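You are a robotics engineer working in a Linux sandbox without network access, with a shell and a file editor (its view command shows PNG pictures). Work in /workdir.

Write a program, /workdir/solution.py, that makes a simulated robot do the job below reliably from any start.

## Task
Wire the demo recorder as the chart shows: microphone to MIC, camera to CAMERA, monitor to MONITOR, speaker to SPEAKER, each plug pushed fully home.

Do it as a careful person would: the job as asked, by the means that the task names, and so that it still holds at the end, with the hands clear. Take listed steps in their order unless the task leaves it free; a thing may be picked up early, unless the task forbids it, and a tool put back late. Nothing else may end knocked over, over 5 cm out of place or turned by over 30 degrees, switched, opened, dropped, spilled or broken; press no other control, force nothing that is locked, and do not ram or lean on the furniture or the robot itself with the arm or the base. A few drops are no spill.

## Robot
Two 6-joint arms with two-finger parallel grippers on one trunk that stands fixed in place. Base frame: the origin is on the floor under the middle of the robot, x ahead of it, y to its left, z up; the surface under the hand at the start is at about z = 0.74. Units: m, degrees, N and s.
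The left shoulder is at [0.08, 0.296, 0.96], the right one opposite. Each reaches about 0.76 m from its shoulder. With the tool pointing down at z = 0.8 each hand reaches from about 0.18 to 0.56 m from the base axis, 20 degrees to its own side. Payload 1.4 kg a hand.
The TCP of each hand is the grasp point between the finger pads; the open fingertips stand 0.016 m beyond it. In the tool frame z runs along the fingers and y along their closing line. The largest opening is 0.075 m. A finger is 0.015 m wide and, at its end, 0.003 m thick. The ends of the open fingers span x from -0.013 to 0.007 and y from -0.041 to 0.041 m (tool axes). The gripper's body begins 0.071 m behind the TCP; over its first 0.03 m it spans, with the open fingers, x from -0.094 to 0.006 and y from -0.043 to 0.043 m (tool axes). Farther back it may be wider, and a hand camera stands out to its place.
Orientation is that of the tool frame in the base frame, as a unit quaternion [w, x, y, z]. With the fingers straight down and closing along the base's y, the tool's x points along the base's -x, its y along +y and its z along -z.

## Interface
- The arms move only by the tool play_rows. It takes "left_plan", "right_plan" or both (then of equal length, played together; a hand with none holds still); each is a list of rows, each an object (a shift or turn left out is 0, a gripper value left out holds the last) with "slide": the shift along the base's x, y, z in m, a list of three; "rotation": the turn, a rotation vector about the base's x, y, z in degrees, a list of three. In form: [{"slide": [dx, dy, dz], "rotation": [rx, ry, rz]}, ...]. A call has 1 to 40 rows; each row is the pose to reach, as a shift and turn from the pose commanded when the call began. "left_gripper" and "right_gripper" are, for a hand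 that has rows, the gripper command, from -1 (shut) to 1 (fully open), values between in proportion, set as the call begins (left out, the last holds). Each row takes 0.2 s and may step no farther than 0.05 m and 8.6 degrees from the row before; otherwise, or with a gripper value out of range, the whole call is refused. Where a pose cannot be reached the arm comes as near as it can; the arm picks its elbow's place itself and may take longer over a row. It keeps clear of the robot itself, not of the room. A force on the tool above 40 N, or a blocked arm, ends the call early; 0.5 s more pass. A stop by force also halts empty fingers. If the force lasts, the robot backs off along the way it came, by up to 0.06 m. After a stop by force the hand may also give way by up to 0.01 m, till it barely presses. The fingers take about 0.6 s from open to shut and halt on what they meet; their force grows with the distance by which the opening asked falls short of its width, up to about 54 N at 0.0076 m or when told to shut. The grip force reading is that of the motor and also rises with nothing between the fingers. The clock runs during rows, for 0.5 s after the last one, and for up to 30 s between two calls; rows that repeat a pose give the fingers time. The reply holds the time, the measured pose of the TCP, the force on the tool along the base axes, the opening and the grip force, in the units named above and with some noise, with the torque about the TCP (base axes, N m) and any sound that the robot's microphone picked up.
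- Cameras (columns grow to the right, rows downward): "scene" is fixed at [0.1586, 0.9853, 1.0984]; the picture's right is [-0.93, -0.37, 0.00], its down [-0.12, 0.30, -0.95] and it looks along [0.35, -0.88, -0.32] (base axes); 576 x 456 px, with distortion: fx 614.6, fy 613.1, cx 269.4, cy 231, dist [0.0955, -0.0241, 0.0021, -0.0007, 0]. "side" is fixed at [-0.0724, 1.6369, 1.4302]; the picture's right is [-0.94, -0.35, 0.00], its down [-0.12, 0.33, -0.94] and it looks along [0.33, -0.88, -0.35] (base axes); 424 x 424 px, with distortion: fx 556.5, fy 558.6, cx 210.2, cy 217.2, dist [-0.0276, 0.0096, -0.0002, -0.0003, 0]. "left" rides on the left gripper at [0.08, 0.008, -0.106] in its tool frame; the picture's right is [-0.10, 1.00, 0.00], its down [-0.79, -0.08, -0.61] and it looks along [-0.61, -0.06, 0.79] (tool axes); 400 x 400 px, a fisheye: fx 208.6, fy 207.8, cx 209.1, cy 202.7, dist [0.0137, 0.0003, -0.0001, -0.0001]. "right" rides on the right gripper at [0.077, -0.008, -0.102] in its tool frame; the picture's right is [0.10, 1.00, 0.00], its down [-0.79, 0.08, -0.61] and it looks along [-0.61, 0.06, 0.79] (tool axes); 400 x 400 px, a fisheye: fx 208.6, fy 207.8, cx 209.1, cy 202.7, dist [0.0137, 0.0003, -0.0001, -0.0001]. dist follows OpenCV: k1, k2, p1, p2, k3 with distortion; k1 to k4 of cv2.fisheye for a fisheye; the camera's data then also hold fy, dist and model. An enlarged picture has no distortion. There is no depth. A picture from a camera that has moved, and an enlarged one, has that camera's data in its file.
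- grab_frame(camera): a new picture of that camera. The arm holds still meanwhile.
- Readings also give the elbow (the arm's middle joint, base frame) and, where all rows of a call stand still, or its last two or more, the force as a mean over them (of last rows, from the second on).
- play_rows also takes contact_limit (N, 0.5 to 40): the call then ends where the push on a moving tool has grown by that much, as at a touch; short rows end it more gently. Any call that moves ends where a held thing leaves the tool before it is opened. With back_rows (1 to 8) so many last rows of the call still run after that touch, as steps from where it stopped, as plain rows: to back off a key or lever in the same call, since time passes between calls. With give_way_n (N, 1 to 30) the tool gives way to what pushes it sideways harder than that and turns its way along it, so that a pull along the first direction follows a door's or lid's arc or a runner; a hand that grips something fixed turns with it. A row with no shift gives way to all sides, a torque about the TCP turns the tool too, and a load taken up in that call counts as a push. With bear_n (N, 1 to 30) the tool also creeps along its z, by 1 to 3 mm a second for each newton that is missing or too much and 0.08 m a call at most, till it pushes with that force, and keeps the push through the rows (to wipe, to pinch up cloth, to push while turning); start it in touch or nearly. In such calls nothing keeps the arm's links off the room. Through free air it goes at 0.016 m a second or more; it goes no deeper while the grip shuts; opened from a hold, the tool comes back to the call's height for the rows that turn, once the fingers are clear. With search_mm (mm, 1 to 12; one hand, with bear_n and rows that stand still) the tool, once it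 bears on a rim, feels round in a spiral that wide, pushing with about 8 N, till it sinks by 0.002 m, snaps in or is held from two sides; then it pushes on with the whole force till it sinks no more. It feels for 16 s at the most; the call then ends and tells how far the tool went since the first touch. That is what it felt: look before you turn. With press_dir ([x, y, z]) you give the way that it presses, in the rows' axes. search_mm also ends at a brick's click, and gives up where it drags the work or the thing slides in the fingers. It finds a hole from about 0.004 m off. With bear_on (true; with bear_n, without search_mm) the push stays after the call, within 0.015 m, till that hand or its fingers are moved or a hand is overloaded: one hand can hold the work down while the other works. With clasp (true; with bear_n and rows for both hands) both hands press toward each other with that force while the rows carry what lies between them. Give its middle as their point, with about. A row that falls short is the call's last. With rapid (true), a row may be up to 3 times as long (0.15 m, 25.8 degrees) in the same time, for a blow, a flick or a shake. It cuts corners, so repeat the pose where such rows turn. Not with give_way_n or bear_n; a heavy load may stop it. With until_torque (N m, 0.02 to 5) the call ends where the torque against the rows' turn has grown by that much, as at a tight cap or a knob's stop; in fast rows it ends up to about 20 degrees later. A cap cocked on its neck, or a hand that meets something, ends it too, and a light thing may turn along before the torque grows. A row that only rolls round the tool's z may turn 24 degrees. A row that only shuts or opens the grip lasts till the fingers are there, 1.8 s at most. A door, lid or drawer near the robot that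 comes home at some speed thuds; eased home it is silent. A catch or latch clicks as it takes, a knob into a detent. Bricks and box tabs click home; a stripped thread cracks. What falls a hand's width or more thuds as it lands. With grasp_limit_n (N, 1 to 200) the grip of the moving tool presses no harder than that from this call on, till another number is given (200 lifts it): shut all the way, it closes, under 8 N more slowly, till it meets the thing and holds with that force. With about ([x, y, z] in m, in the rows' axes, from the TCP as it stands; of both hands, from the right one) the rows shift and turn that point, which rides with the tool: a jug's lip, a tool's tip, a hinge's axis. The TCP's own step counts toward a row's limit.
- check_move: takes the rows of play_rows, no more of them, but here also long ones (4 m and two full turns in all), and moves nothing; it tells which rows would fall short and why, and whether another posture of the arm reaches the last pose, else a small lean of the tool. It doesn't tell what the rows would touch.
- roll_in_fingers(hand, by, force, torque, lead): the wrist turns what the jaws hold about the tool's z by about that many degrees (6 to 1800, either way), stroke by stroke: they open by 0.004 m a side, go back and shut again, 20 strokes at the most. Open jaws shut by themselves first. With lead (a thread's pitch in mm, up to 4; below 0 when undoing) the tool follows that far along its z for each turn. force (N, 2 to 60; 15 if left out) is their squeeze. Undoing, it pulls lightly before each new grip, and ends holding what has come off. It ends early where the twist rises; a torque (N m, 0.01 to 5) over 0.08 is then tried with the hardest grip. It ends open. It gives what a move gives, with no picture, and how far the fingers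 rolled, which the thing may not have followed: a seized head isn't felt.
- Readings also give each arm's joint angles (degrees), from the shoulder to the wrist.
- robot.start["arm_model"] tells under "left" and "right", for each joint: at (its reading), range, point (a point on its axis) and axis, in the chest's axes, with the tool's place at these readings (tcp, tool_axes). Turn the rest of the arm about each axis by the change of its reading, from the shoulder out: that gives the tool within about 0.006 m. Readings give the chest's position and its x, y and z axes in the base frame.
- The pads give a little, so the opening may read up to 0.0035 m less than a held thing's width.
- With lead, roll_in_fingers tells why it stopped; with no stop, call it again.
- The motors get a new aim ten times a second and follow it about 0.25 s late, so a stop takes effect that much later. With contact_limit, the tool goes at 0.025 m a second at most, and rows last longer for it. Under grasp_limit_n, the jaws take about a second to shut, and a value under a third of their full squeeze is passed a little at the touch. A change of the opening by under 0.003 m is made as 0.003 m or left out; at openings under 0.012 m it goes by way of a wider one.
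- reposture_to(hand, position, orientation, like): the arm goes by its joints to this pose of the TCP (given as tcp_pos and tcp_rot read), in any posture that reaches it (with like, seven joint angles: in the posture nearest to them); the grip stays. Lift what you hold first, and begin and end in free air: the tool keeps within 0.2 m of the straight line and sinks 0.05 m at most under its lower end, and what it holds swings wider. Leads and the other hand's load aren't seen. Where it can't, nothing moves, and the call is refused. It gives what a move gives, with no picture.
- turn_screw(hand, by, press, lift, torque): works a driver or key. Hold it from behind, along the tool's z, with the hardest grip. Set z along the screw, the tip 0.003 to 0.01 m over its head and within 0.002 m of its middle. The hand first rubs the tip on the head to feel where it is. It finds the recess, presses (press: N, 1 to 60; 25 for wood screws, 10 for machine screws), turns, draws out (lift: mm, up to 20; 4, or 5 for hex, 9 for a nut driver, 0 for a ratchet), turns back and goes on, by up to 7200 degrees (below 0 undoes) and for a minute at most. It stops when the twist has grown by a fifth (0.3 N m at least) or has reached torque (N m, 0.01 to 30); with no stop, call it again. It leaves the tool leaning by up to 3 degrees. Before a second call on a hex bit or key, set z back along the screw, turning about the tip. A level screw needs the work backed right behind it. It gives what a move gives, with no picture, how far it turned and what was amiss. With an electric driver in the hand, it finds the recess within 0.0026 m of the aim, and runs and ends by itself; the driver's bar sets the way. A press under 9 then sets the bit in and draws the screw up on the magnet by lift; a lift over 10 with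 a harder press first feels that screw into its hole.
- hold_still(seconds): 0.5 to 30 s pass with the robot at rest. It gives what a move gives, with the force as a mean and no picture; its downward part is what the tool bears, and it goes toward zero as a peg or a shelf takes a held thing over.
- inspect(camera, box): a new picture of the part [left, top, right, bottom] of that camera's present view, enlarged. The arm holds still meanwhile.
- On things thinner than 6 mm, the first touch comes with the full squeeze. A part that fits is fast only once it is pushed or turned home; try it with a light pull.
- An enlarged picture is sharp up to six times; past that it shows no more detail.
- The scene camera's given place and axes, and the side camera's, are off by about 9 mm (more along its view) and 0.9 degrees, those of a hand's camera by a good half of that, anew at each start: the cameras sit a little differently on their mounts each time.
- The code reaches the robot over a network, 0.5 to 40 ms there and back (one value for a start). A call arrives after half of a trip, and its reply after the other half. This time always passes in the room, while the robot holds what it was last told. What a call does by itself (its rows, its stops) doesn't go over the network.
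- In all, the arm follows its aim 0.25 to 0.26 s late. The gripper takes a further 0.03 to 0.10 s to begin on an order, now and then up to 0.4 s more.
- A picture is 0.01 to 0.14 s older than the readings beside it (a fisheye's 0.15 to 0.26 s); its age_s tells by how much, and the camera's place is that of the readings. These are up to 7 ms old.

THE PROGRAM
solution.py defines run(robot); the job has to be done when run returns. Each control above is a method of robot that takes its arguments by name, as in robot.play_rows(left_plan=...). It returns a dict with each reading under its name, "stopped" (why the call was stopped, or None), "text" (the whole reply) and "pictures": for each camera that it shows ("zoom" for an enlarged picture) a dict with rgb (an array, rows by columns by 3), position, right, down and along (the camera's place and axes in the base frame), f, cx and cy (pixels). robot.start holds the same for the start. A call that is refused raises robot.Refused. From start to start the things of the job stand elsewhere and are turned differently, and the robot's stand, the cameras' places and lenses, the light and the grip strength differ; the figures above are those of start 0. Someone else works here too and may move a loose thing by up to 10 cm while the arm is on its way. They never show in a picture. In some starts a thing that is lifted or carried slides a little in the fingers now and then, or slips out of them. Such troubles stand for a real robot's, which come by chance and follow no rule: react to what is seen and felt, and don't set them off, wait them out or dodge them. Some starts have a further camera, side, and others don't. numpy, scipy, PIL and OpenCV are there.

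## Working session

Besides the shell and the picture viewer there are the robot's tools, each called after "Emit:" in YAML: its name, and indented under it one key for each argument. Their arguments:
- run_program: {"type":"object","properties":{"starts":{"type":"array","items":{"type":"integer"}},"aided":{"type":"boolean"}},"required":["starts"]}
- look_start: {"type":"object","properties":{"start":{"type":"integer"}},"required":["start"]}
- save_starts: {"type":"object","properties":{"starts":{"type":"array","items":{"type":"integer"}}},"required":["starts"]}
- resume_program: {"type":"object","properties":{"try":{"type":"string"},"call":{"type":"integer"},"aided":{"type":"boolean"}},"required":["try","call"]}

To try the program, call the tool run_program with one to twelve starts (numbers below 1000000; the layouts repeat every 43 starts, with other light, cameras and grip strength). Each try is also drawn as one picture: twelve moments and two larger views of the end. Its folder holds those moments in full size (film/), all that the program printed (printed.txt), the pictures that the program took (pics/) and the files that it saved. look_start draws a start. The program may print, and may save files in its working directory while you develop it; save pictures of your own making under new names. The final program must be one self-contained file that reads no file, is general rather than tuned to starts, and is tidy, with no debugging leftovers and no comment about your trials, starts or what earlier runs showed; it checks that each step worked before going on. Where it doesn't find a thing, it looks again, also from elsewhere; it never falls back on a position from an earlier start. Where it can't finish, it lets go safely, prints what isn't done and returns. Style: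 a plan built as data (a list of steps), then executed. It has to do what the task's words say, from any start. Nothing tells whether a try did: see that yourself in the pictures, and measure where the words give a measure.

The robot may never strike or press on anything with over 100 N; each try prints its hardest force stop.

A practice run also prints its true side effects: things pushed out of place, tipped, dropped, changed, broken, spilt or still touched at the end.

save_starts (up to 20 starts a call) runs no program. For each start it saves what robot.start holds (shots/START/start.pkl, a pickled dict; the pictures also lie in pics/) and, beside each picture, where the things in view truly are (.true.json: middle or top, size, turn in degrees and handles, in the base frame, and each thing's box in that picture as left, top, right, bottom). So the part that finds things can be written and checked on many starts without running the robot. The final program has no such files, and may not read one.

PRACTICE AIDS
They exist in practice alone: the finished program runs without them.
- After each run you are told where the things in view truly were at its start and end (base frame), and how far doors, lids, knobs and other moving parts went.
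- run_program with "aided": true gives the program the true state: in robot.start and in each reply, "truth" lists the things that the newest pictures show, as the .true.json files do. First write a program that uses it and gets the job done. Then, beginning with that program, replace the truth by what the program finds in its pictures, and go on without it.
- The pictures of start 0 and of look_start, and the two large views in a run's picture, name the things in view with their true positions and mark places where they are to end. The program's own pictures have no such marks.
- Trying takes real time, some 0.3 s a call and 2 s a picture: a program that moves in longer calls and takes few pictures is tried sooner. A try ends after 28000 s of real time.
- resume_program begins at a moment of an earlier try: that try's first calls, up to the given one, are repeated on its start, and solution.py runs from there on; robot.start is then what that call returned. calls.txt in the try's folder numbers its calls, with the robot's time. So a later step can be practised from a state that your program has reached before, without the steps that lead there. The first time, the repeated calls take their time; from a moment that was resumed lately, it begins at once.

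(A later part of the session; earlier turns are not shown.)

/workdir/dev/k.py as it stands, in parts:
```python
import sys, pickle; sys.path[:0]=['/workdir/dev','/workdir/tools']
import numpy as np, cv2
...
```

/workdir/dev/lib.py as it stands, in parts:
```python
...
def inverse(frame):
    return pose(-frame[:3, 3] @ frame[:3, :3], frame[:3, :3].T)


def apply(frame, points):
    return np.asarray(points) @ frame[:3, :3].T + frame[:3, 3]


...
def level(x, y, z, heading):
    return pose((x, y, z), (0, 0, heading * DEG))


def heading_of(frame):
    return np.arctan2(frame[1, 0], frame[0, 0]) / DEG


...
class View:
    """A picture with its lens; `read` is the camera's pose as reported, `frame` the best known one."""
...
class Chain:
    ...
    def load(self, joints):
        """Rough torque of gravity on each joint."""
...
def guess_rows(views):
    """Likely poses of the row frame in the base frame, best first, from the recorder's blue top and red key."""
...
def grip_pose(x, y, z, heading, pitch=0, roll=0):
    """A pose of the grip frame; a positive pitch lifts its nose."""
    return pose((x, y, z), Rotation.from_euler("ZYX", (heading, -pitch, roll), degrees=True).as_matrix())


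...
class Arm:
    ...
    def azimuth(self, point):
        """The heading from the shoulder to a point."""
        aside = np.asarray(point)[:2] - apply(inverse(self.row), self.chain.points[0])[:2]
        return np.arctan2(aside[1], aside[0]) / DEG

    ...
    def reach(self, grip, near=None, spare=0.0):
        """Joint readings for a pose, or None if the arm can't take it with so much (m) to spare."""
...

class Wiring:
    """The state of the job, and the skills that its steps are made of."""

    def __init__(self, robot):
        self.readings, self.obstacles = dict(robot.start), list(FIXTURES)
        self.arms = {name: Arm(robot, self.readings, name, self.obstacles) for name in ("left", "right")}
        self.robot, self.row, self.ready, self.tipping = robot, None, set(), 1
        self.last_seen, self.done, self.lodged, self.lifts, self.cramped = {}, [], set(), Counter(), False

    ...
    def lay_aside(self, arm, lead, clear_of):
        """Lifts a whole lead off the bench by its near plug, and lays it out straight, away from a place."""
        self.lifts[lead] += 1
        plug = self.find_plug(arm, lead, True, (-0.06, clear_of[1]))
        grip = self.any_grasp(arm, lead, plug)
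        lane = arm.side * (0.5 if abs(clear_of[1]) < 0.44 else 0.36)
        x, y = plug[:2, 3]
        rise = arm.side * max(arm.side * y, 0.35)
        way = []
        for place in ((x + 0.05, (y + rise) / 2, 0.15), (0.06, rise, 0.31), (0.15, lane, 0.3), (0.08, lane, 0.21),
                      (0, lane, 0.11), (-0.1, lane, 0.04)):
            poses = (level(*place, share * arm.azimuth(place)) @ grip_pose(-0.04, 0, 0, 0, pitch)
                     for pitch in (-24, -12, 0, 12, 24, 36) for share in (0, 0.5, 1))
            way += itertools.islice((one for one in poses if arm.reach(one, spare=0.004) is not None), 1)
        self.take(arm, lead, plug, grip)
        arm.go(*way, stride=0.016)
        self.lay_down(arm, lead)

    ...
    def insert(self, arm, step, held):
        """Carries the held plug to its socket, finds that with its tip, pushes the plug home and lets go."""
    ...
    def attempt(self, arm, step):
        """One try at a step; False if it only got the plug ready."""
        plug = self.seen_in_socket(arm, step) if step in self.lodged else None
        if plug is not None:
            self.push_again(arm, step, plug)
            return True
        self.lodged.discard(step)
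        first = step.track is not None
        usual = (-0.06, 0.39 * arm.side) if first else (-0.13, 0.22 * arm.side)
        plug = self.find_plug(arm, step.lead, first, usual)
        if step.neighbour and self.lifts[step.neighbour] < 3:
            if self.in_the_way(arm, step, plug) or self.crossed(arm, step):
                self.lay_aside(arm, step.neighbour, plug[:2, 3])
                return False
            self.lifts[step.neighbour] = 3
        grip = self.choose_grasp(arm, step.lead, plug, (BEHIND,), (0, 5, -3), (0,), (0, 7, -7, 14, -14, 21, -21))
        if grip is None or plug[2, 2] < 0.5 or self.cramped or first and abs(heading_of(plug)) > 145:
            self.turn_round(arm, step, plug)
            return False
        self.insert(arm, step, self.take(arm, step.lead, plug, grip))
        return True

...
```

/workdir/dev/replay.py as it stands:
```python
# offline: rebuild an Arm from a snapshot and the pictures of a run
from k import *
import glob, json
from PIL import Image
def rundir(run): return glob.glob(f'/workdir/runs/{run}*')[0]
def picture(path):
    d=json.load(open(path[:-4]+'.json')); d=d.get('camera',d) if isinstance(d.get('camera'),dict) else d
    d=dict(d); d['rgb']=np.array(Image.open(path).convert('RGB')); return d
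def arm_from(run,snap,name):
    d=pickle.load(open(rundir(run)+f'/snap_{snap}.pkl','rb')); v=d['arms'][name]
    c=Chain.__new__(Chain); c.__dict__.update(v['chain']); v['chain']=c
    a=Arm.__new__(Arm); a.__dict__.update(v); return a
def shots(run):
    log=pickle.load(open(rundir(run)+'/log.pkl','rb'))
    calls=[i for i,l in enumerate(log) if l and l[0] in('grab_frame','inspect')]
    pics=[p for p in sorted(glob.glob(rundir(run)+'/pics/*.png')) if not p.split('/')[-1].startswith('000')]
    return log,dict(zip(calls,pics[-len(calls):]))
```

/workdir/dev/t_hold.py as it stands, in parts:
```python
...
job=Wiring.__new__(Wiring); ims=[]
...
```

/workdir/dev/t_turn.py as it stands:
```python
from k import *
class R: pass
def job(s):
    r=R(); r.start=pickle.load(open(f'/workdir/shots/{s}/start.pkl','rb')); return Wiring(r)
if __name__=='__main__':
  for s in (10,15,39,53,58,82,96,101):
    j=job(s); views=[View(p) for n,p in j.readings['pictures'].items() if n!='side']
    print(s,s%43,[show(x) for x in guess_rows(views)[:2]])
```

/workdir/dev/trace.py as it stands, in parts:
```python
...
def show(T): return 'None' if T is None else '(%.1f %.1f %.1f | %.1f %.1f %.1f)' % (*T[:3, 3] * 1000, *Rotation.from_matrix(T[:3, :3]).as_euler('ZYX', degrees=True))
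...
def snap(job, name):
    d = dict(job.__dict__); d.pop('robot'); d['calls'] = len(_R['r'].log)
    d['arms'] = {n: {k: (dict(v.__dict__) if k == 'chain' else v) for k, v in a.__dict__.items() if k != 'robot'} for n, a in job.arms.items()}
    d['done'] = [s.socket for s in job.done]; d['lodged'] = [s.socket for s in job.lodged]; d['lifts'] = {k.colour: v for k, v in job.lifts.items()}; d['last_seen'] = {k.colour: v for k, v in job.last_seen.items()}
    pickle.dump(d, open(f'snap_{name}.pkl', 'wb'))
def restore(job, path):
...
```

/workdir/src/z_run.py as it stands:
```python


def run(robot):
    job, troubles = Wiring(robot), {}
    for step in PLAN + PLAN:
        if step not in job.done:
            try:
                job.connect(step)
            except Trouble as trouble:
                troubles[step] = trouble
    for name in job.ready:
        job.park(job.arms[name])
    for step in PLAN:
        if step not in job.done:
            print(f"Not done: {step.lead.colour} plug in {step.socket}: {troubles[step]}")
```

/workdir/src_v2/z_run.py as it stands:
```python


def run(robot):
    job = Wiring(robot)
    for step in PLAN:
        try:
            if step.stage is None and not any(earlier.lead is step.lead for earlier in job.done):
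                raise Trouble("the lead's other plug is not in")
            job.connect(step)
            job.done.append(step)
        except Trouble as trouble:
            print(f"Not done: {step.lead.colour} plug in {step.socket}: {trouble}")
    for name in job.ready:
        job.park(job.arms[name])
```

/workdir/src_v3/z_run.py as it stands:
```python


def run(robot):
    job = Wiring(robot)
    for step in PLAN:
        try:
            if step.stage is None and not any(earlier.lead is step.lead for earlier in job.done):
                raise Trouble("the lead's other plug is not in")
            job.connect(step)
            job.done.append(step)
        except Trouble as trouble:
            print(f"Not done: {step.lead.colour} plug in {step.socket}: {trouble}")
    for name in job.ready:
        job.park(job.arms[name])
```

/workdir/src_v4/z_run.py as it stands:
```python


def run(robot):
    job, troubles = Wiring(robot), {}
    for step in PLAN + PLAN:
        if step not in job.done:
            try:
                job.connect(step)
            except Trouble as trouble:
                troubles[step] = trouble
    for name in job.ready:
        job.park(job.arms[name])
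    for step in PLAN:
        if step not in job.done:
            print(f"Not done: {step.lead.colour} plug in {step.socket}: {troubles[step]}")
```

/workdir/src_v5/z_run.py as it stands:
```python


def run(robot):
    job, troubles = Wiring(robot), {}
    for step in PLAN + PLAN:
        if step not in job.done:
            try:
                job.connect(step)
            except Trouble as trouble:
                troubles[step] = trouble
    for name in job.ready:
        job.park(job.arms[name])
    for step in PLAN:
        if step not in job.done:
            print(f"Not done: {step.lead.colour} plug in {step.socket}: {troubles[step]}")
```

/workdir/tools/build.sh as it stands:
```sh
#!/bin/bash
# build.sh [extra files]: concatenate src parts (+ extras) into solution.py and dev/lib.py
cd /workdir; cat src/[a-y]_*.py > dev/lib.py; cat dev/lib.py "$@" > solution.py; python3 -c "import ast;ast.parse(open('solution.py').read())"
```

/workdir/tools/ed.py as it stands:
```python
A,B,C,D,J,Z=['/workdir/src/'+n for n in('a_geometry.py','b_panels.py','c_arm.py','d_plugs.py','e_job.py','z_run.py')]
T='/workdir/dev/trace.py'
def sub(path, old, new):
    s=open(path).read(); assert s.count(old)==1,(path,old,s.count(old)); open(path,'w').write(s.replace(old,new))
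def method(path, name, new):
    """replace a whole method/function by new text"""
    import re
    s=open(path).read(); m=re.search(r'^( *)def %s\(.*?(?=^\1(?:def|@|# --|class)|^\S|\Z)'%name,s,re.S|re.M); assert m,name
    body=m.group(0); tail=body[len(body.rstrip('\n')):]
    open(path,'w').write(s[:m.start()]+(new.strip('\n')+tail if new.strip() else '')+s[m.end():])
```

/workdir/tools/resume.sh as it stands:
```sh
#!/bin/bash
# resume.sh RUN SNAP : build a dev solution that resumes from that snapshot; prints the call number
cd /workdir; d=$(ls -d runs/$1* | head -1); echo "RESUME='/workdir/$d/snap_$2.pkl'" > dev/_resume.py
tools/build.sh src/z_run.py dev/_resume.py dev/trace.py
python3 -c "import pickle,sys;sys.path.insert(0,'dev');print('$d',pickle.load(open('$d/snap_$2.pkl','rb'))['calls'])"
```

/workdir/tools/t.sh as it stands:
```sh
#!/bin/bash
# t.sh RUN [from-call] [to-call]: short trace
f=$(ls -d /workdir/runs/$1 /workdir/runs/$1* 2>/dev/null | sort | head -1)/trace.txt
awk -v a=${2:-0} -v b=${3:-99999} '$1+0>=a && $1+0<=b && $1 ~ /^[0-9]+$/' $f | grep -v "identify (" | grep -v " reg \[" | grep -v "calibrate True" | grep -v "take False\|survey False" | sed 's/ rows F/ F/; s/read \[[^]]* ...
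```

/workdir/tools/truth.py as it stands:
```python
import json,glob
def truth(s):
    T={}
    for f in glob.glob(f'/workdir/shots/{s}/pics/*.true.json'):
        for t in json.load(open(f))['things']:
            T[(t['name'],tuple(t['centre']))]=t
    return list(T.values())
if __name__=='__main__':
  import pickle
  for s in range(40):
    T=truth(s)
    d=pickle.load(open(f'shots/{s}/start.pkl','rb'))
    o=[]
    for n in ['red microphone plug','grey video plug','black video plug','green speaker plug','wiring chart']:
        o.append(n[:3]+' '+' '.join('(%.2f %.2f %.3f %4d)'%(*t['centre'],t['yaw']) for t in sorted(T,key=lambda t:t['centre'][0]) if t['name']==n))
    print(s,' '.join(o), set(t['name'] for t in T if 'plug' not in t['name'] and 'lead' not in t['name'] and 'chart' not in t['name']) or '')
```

```bash
cd /workdir && cat > /tmp/e.py <<'EOF'
import sys; sys.path.insert(0,'/workdir/tools')
from ed import *
sub(J,'''        way = []
        for place in ((x + 0.05, (y + rise) / 2, 0.15), (0.06, rise, 0.31), (0.15, lane, 0.3), (0.08, lane, 0.21),
                      (0, lane, 0.11), (-0.1, lane, 0.04)):
''','''        way, lift = [], [(x + 0.05, (y + rise) / 2, 0.15)]
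        if among_devices(plug):
            lift = [(-0.1, y, 0.1), (-0.09, y, 0.33), (-0.05, rise, 0.33)]
        for place in lift + [(0.06, rise, 0.31), (0.15, lane, 0.3), (0.08, lane, 0.21), (0, lane, 0.11),
                             (-0.1, lane, 0.04)]:
''')
sub(J,'''class Wiring:''','''def among_devices(plug):
    """Whether a plug's cable leads straight in between the devices."""
    x, y, _ = apply(plug, (-0.1, 0, 0))
    return x > 0 and max(abs(y), abs(plug[1, 3])) < 0.28 and abs(heading_of(plug)) > 150


class Wiring:''')
sub(J,'''        if step.neighbour and self.lifts[step.neighbour] < 3:
''','''        if first and among_devices(plug) and self.lifts[step.lead] < 5:
            self.lay_aside(arm, step.lead, plug[:2, 3])
            return False
        if step.neighbour and self.lifts[step.neighbour] < 3:
''')
EOF
python3 /tmp/e.py && tools/resume.sh 033_start35 SPEAKER && cat > dev/t_lift.py <<'EOF'
from replay import *
arm=arm_from('033_start35','SPEAKER','right')
for place in [(-0.1,-0.228,0.1),(-0.09,-0.228,0.33),(-0.05,-0.35,0.33),(0.06,-0.35,0.31)]:
    print(place,[(p,s) for p in (-24,-12,0,12,24,36) for s in (0,0.5,1) if arm.reach(level(*place,s*arm.azimuth(place))@grip_pose(-0.04,0,0,0,p),spare=0.004) is not None][:3])
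EOF
cd dev; python3 t_lift.py
```

```text
runs/033_start35 679
(-0.1, -0.228, 0.1) [(-24, 0), (-24, 0.5), (-24, 1)]
(-0.09, -0.228, 0.33) [(-12, 0), (-12, 0.5), (-12, 1)]
(-0.05, -0.35, 0.33) [(-12, 0), (-12, 0.5), (-12, 1)]
(0.06, -0.35, 0.31) [(-12, 0), (-12, 0.5), (-12, 1)]
```

```bash
cd /workdir && sed -i "s|    pickle.dump(d, open(f'snap_{name}.pkl', 'wb'))|    if not os.path.exists(f'snap_{name}.pkl'): pickle.dump(d, open(f'snap_{name}.pkl', 'wb'))|" dev/trace.py && tools/resume.sh 033_start35 monitor
```

```text
runs/033_start35 464
```

Emit:
resume_program:
  try: "runs/033_start35"
  call: 464

```text
start 35: the program ran to its end; ended at 949 s after 181 calls; force stops 0; side effects: none; picture: runs/035_start35/film.png
truly, at the start (base frame, m): red microphone lead middle [0.528, 0.467, 0.744]; red microphone plug middle [0.384, 0.441, 0.747], turned 90.0 degrees; red microphone plug middle [0.672, 0.441, 0.747], turned -90.0 degrees; grey video lead middle [0.544, 0.566, 0.743]; grey video plug middle [0.409, 0.582, 0.746], turned 72.0 degrees; grey video plug middle [0.663, 0.5, 0.746], turned -108.0 degrees; black video lead middle [0.486, -0.4, 0.743]; black video plug middle [0.35, -0.405, 0.746], turned 103.0 degrees; black video plug middle [0.61, -0.345, 0.746], turned -77.0 degrees; green speaker lead middle [0.517, -0.133, 0.767]; green speaker plug middle [0.382, -0.144, 0.746], turned 96.0 degrees; green speaker plug middle [0.652, -0.116, 0.746], turned -84.0 degrees
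truly, at the end (base frame, m): red microphone lead middle [0.369, 0.252, 0.764]; red microphone plug middle [0.444, 0.169, 0.78], turned -90.0 degrees; red microphone plug middle [0.444, 0.34, 0.78], turned -90.0 degrees; grey video lead middle [0.361, 0.18, 0.766]; grey video plug middle [0.433, 0.113, 0.78], turned -91.0 degrees; grey video plug middle [0.433, 0.251, 0.78], turned -90.0 degrees; black video lead middle [0.36, -0.01, 0.767]; black video plug middle [0.433, 0.056, 0.78], turned -89.0 degrees; black video plug middle [0.433, -0.081, 0.78], turned -90.0 degrees; green speaker lead middle [0.369, -0.083, 0.777]; green speaker plug middle [0.436, 0.001, 0.78], turned 88.0 degrees; green speaker plug middle [0.436, -0.175, 0.78], turned -89.0 degrees
```

```bash
cd /workdir && tools/t.sh 035_start35 | grep -v "fit#\|press_home\|touch\|enter\|spot" | cut -c1-90 | tail -28
```

```text
 497 hold (7.4 0.5 0.3 | -0.7 -2.7 -0.1)
 511 [play_rows] heard: snap
 518 in socket (-16.0 -165.6 39.8 | 0.1 -0.5 -0.4)
 518 DONE monitor
 518 == step SPEAKER
 523 plug (-65.6 -228.3 6.0 | -174.1 0.3 0.1)
 526 plug (-65.7 -228.5 6.0 | -174.1 -0.0 0.3)
 532 took at (-65.7 -228.5 5.5 | 5.9 12.0 0.0) w 11.0
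 537 laid aside (-142.4 -498.1 65.7 | 0.1 24.4 0.2)
 542 plug (-139.6 -492.7 5.8 | -158.0 -0.5 -0.1)
 548 took at (-139.6 -492.7 4.4 | 22.0 24.0 -0.0) w 11.0
 552 laid (-133.7 -256.8 64.9 | -87.4 23.8 0.1)
 555 plug (-140.2 -256.6 5.9 | 134.9 0.4 0.0)
 561 took at (-135.9 -260.8 6.2 | 127.9 3.0 0.0) w 11.0
 563 hold (6.3 0.3 0.1 | 0.0 -4.2 -0.0)
 571 hold (5.4 0.4 0.4 | 0.2 -4.1 -0.1)
 591 [play_rows] heard: snap
 598 in socket (-15.2 -83.7 40.1 | -0.2 -0.7 0.0)
 598 DONE SPEAKER
 598 == step speaker
 603 plug (-119.0 -298.6 6.0 | -60.3 0.6 0.0)
 609 took at (-122.0 -293.3 6.4 | -60.3 0.0 0.0) w 11.0
 611 hold (7.1 0.3 0.2 | -0.4 -1.0 -0.0)
 619 hold (7.1 0.3 0.3 | -0.3 -1.1 -0.0)
 637 [play_rows] heard: snap
 644 in socket (-15.3 -259.7 40.1 | 0.3 -0.9 0.0)
 644 DONE speaker
 645 real 437 s cpu 17 s
```

View /workdir/runs/035_start35/film.png

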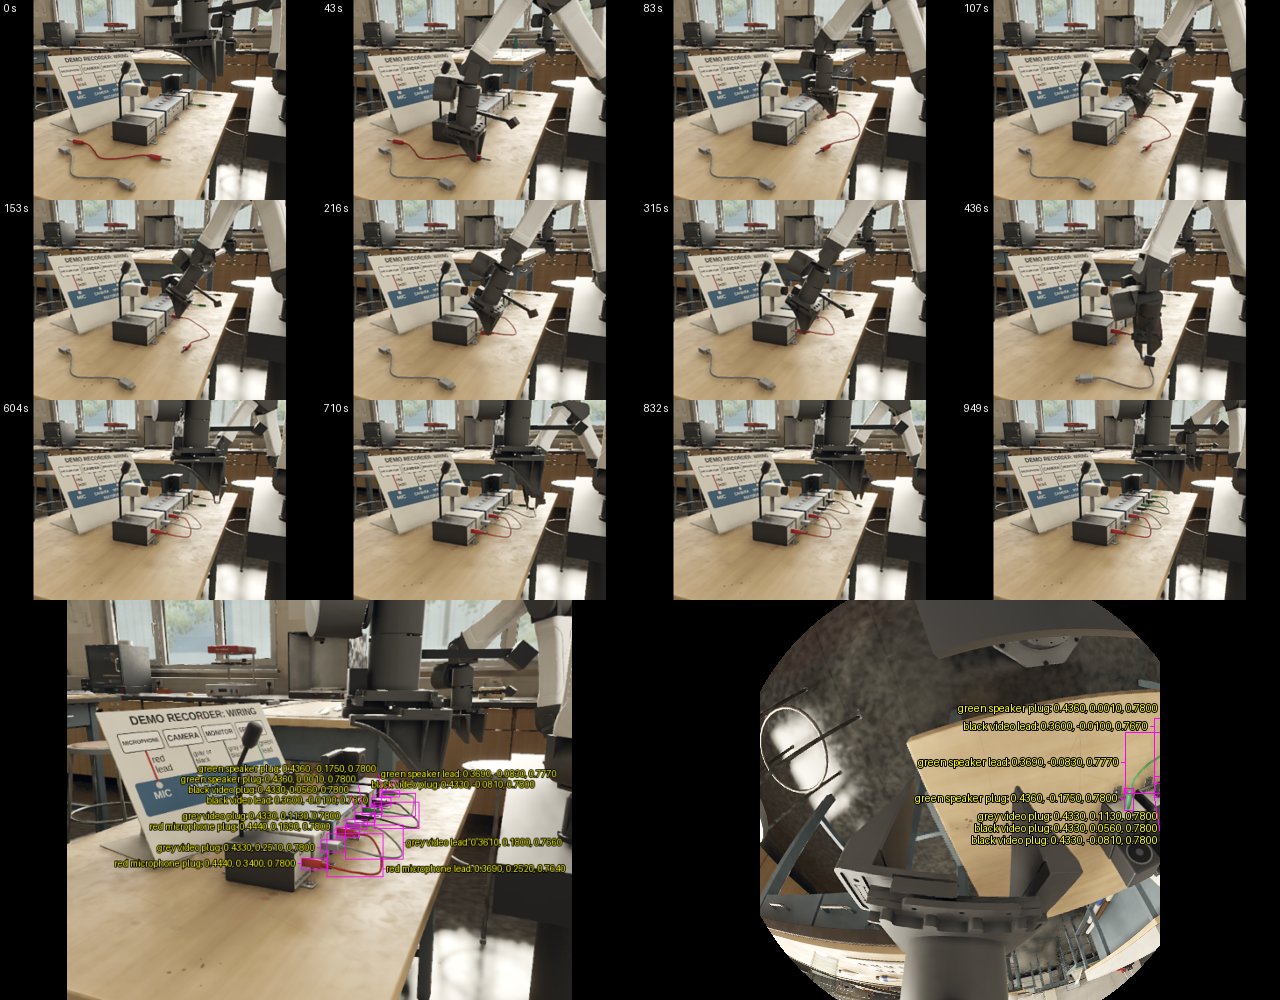

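```bash
cd /workdir; cp -r src src_v6; cat > dev/t_t3.py <<'EOF'
from t_turn import *
from truth import truth
for s in (10,15,39,53,58,82,96,101):
    j=job(s); views=[View(p) for n,p in j.readings['pictures'].items() if n!='side']
    print(s,s%43,[show(x) for x in guess_rows(views)[:2]], list(j.readings['pictures']), j.readings['left_tcp_pos'], j.readings['right_tcp_pos'], j.readings['chest position'])
    if s<43:
        row=level(0.364,0.343,0.74,45)
        for t in {(t['name'],tuple(t['centre'])):t for t in truth(s)}.values():
            print('    ',t['name'],(apply(inverse(row),t['centre'])*1000).round(),t.get('yaw_deg',t.get('turn')), [k for k in t if 'yaw' in k or 'turn' in k][:0])
EOF
cd dev; python3 t_t3.py
```

```text
10 10 ['(350.0 330.0 740.0 | 45.0 0.0 0.0)', '(355.0 315.0 740.0 | 57.0 0.0 0.0)'] ['scene', 'right', 'left', 'side'] [0.0711, 0.5722, 1.014] [0.2703, 0.0136, 0.9843] [0.0001, -0.0001, 0.9599]
     red microphone lead [ 48. 310.   4.] None []
     red microphone plug [-95. 276.   7.] None []
     red microphone plug [193. 292.   7.] None []
     grey video lead [ 96. 395.   3.] None []
     grey video plug [-23. 329.   6.] None []
     grey video plug [231. 412.   6.] None []
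     black video lead [  83. -441.    3.] None []
     black video plug [ -53. -426.    6.] None []
     black video plug [ 213. -404.    6.] None []
     green speaker lead [  91. -388.    3.] None []
     green speaker plug [ -47. -385.    6.] None []
     green speaker plug [ 221. -339.    6.] None []
15 15 ['(380.0 300.0 740.0 | 48.0 0.0 0.0)', '(375.0 315.0 740.0 | 36.0 0.0 0.0)'] ['scene', 'right', 'left', 'side'] [0.1556, 0.5377, 0.9791] [0.3981, -0.3031, 0.8844] [-0.0, 0.0001, 0.96]
     red microphone lead [ 35. 342.   4.] None []
     red microphone plug [-108.  310.    7.] None []
     red microphone plug [180. 322.   7.] None []
     grey video lead [  7. 431.   3.] None []
     grey video plug [-122.  391.    6.] None []
     grey video plug [143. 421.   6.] None []
     black video lead [  18. -443.    4.] None []
     black video plug [-119. -443.    6.] None []
     black video plug [ 144. -395.    6.] None []
     green speaker lead [ 139. -392.    3.] None []
     green speaker plug [   3. -417.    6.] None []
     green speaker plug [ 257. -319.    6.] None []
39 39 ['(385.0 305.0 740.0 | 45.0 0.0 0.0)', '(370.0 325.0 740.0 | 54.0 0.0 0.0)'] ['scene', 'right', 'left', 'side'] [0.2681, 0.3637, 0.982] [0.3166, -0.3477, 0.9789] [0.0001, -0.0001, 0.96]
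     red microphone lead [ 47. 217.  27.] None []
     red microphone plug [-93. 245.   7.] None []
     red microphone plug [193. 206.   7.] None []
     grey video lead [ 20. 478.   3.] None []
     grey video plug [-103.  421.    6.] None []
     grey video plug [156. 485.   6.] None []
     black video lead [   3. -445.    3.] None []
     black video plug [-133. -434.    6.] None []
     black video plug [ 133. -406.    6.] None []
     green speaker lead [  42. -364.    3.] None []
     green speaker plug [ -87. -312.    6.] None []
     green speaker plug [ 180. -366.    6.] None []
     wiring chart [301. -76. 133.] None []
53 10 ['(350.0 325.0 740.0 | 51.0 0.0 0.0)', '(355.0 310.0 740.0 | 63.0 0.0 0.0)'] ['scene', 'right', 'left', 'side'] [0.0863, 0.6399, 0.9815] [0.2689, 0.0369, 0.9836] [0.0002, 0.0, 0.96]
58 15 [] ['scene', 'right', 'left', 'side'] [0.1564, 0.545, 0.9827] [0.3157, -0.3473, 0.9777] [-0.0001, 0.0, 0.9601]
82 39 ['(375.0 355.0 740.0 | 42.0 0.0 0.0)', '(385.0 345.0 740.0 | 54.0 0.0 0.0)'] ['scene', 'right', 'left', 'side'] [0.2516, 0.3546, 0.9817] [0.3158, -0.347, 0.9799] [-0.0001, 0.0001, 0.96]
96 10 ['(390.0 370.0 740.0 | 45.0 0.0 0.0)', '(385.0 380.0 740.0 | 33.0 0.0 0.0)'] ['scene', 'right', 'left', 'side'] [0.0857, 0.6422, 0.9815] [0.3962, -0.3037, 0.8839] [-0.0, -0.0, 0.9599]
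101 15 ['(365.0 345.0 740.0 | 45.0 0.0 0.0)', '(370.0 335.0 740.0 | 57.0 0.0 0.0)'] ['scene', 'right', 'left', 'side'] [0.263, 0.2967, 1.0145] [0.3151, -0.3469, 0.9779] [-0.0001, 0.0002, 0.96]
```

```bash
cd /workdir && python3 - <<'EOF'
import pickle,numpy as np,cv2
rows=[]
for s in (10,15,39):
    p=pickle.load(open(f'shots/{s}/start.pkl','rb'))['pictures']
    rows.append(np.hstack([cv2.resize(np.array(p[n]['rgb'])[...,::-1][::(-1 if n!='scene' else 1),::(-1 if n!='scene' else 1)],(w,380)) for n,w in (('scene',480),('left',380),('right',380))]))
cv2.imwrite('out/m1.png',np.vstack(rows))
EOF
```

```text
(no output)
```

View /workdir/out/m1.png

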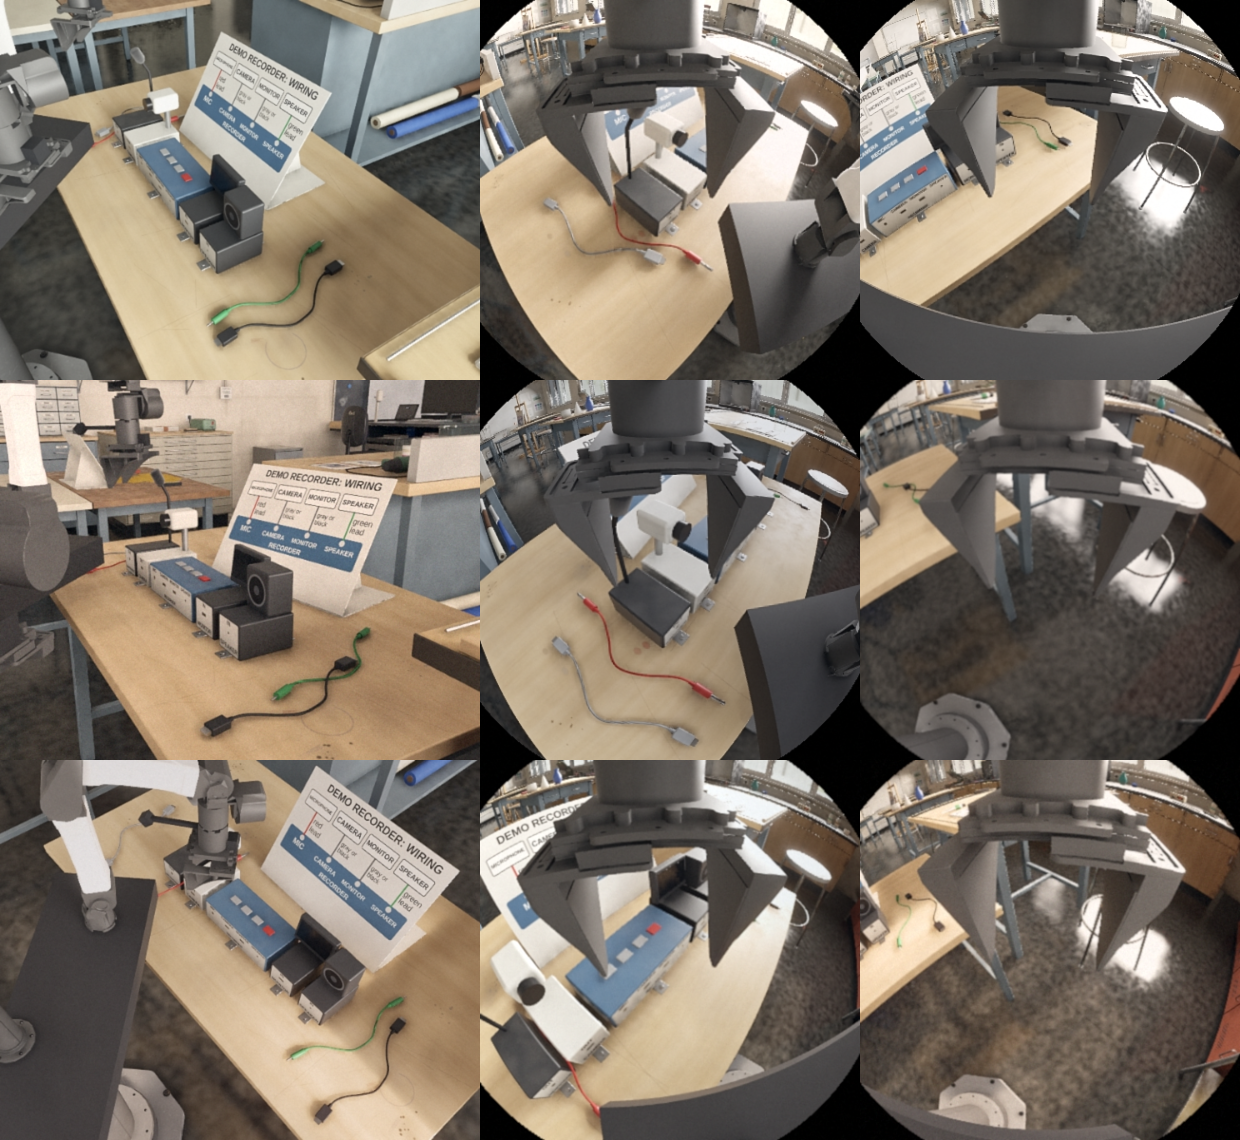

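```bash
cd /workdir
python3 - <<'EOF'
import glob,re,numpy as np
R={}
for d in sorted(glob.glob('/workdir/runs/03[23]_start*')):
    st=None;n=0
    for l in open(d+'/trace.txt'):
        if '== step' in l: st=l.split()[-1]; n=0; laid=False
        if ' laid (' in l: laid=True
        m=re.search(r' plug \((\S+) (\S+) \S+ \| (\S+)',l)
        if m:
            if st[0].islower() and n==0: R.setdefault(st,[]).append([float(x) for x in m.groups()])
            elif laid: R.setdefault(st+' after turn',[]).append([float(x) for x in m.groups()]); laid=False
            n+=1
np.set_printoptions(suppress=True,precision=0,linewidth=200)
for k,v in R.items():
    v=np.array(v); print('%-22s'%k,len(v),'x',np.sort(v[:,0])[[0,min(1,len(v)-1),len(v)//2,-1]],'y',np.percentile(v[:,1],[0,50,100]),'h',np.percentile(v[:,2],[0,10,50,90,100]))
EOF
```

```text
MIC after turn         24 x [-142. -139. -135. -130.] y [215. 218. 224.] h [-120. -116. -100.  -89.  -74.]
microphone             24 x [-138. -137. -110.  -67.] y [240. 254. 260.] h [63. 72. 86. 93. 97.]
CAMERA after turn      25 x [-139. -139. -134. -125.] y [311. 318. 322.] h [-119.  -95.  -76.  -69.  -68.]
camera                 24 x [-198. -171. -143. -111.] y [ 76. 198. 204.] h [-20.  97. 101. 108. 115.]
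MONITOR after turn     24 x [-140. -138. -134. -129.] y [-206. -200. -193.] h [ 84.  93. 108. 123. 130.]
monitor                24 x [-153. -151. -123.  -96.] y [-204. -195. -192.] h [-105. -103.  -92.  -87.  -76.]
monitor after turn     8 x [-114. -112. -111. -108.] y [-205. -203. -200.] h [-79. -77. -70. -68. -67.]
SPEAKER after turn     23 x [-140. -140. -135. -129.] y [-267. -259. -253.] h [ 87.  93. 104. 118. 130.]
speaker                23 x [-161. -152. -121. -100.] y [-257. -252. -236.] h [-112. -109.  -88.  -83.  -80.]
camera after turn      6 x [-142. -141. -140. -128.] y [167. 196. 198.] h [ 1. 37. 74. 79. 79.]
speaker after turn     3 x [-114. -113. -113. -113.] y [-244. -243. -240.] h [-77. -77. -73. -69. -68.]
```

```bash
cd /workdir && tools/build.sh src/z_run.py dev/trace.py
```

```text
(no output)
```

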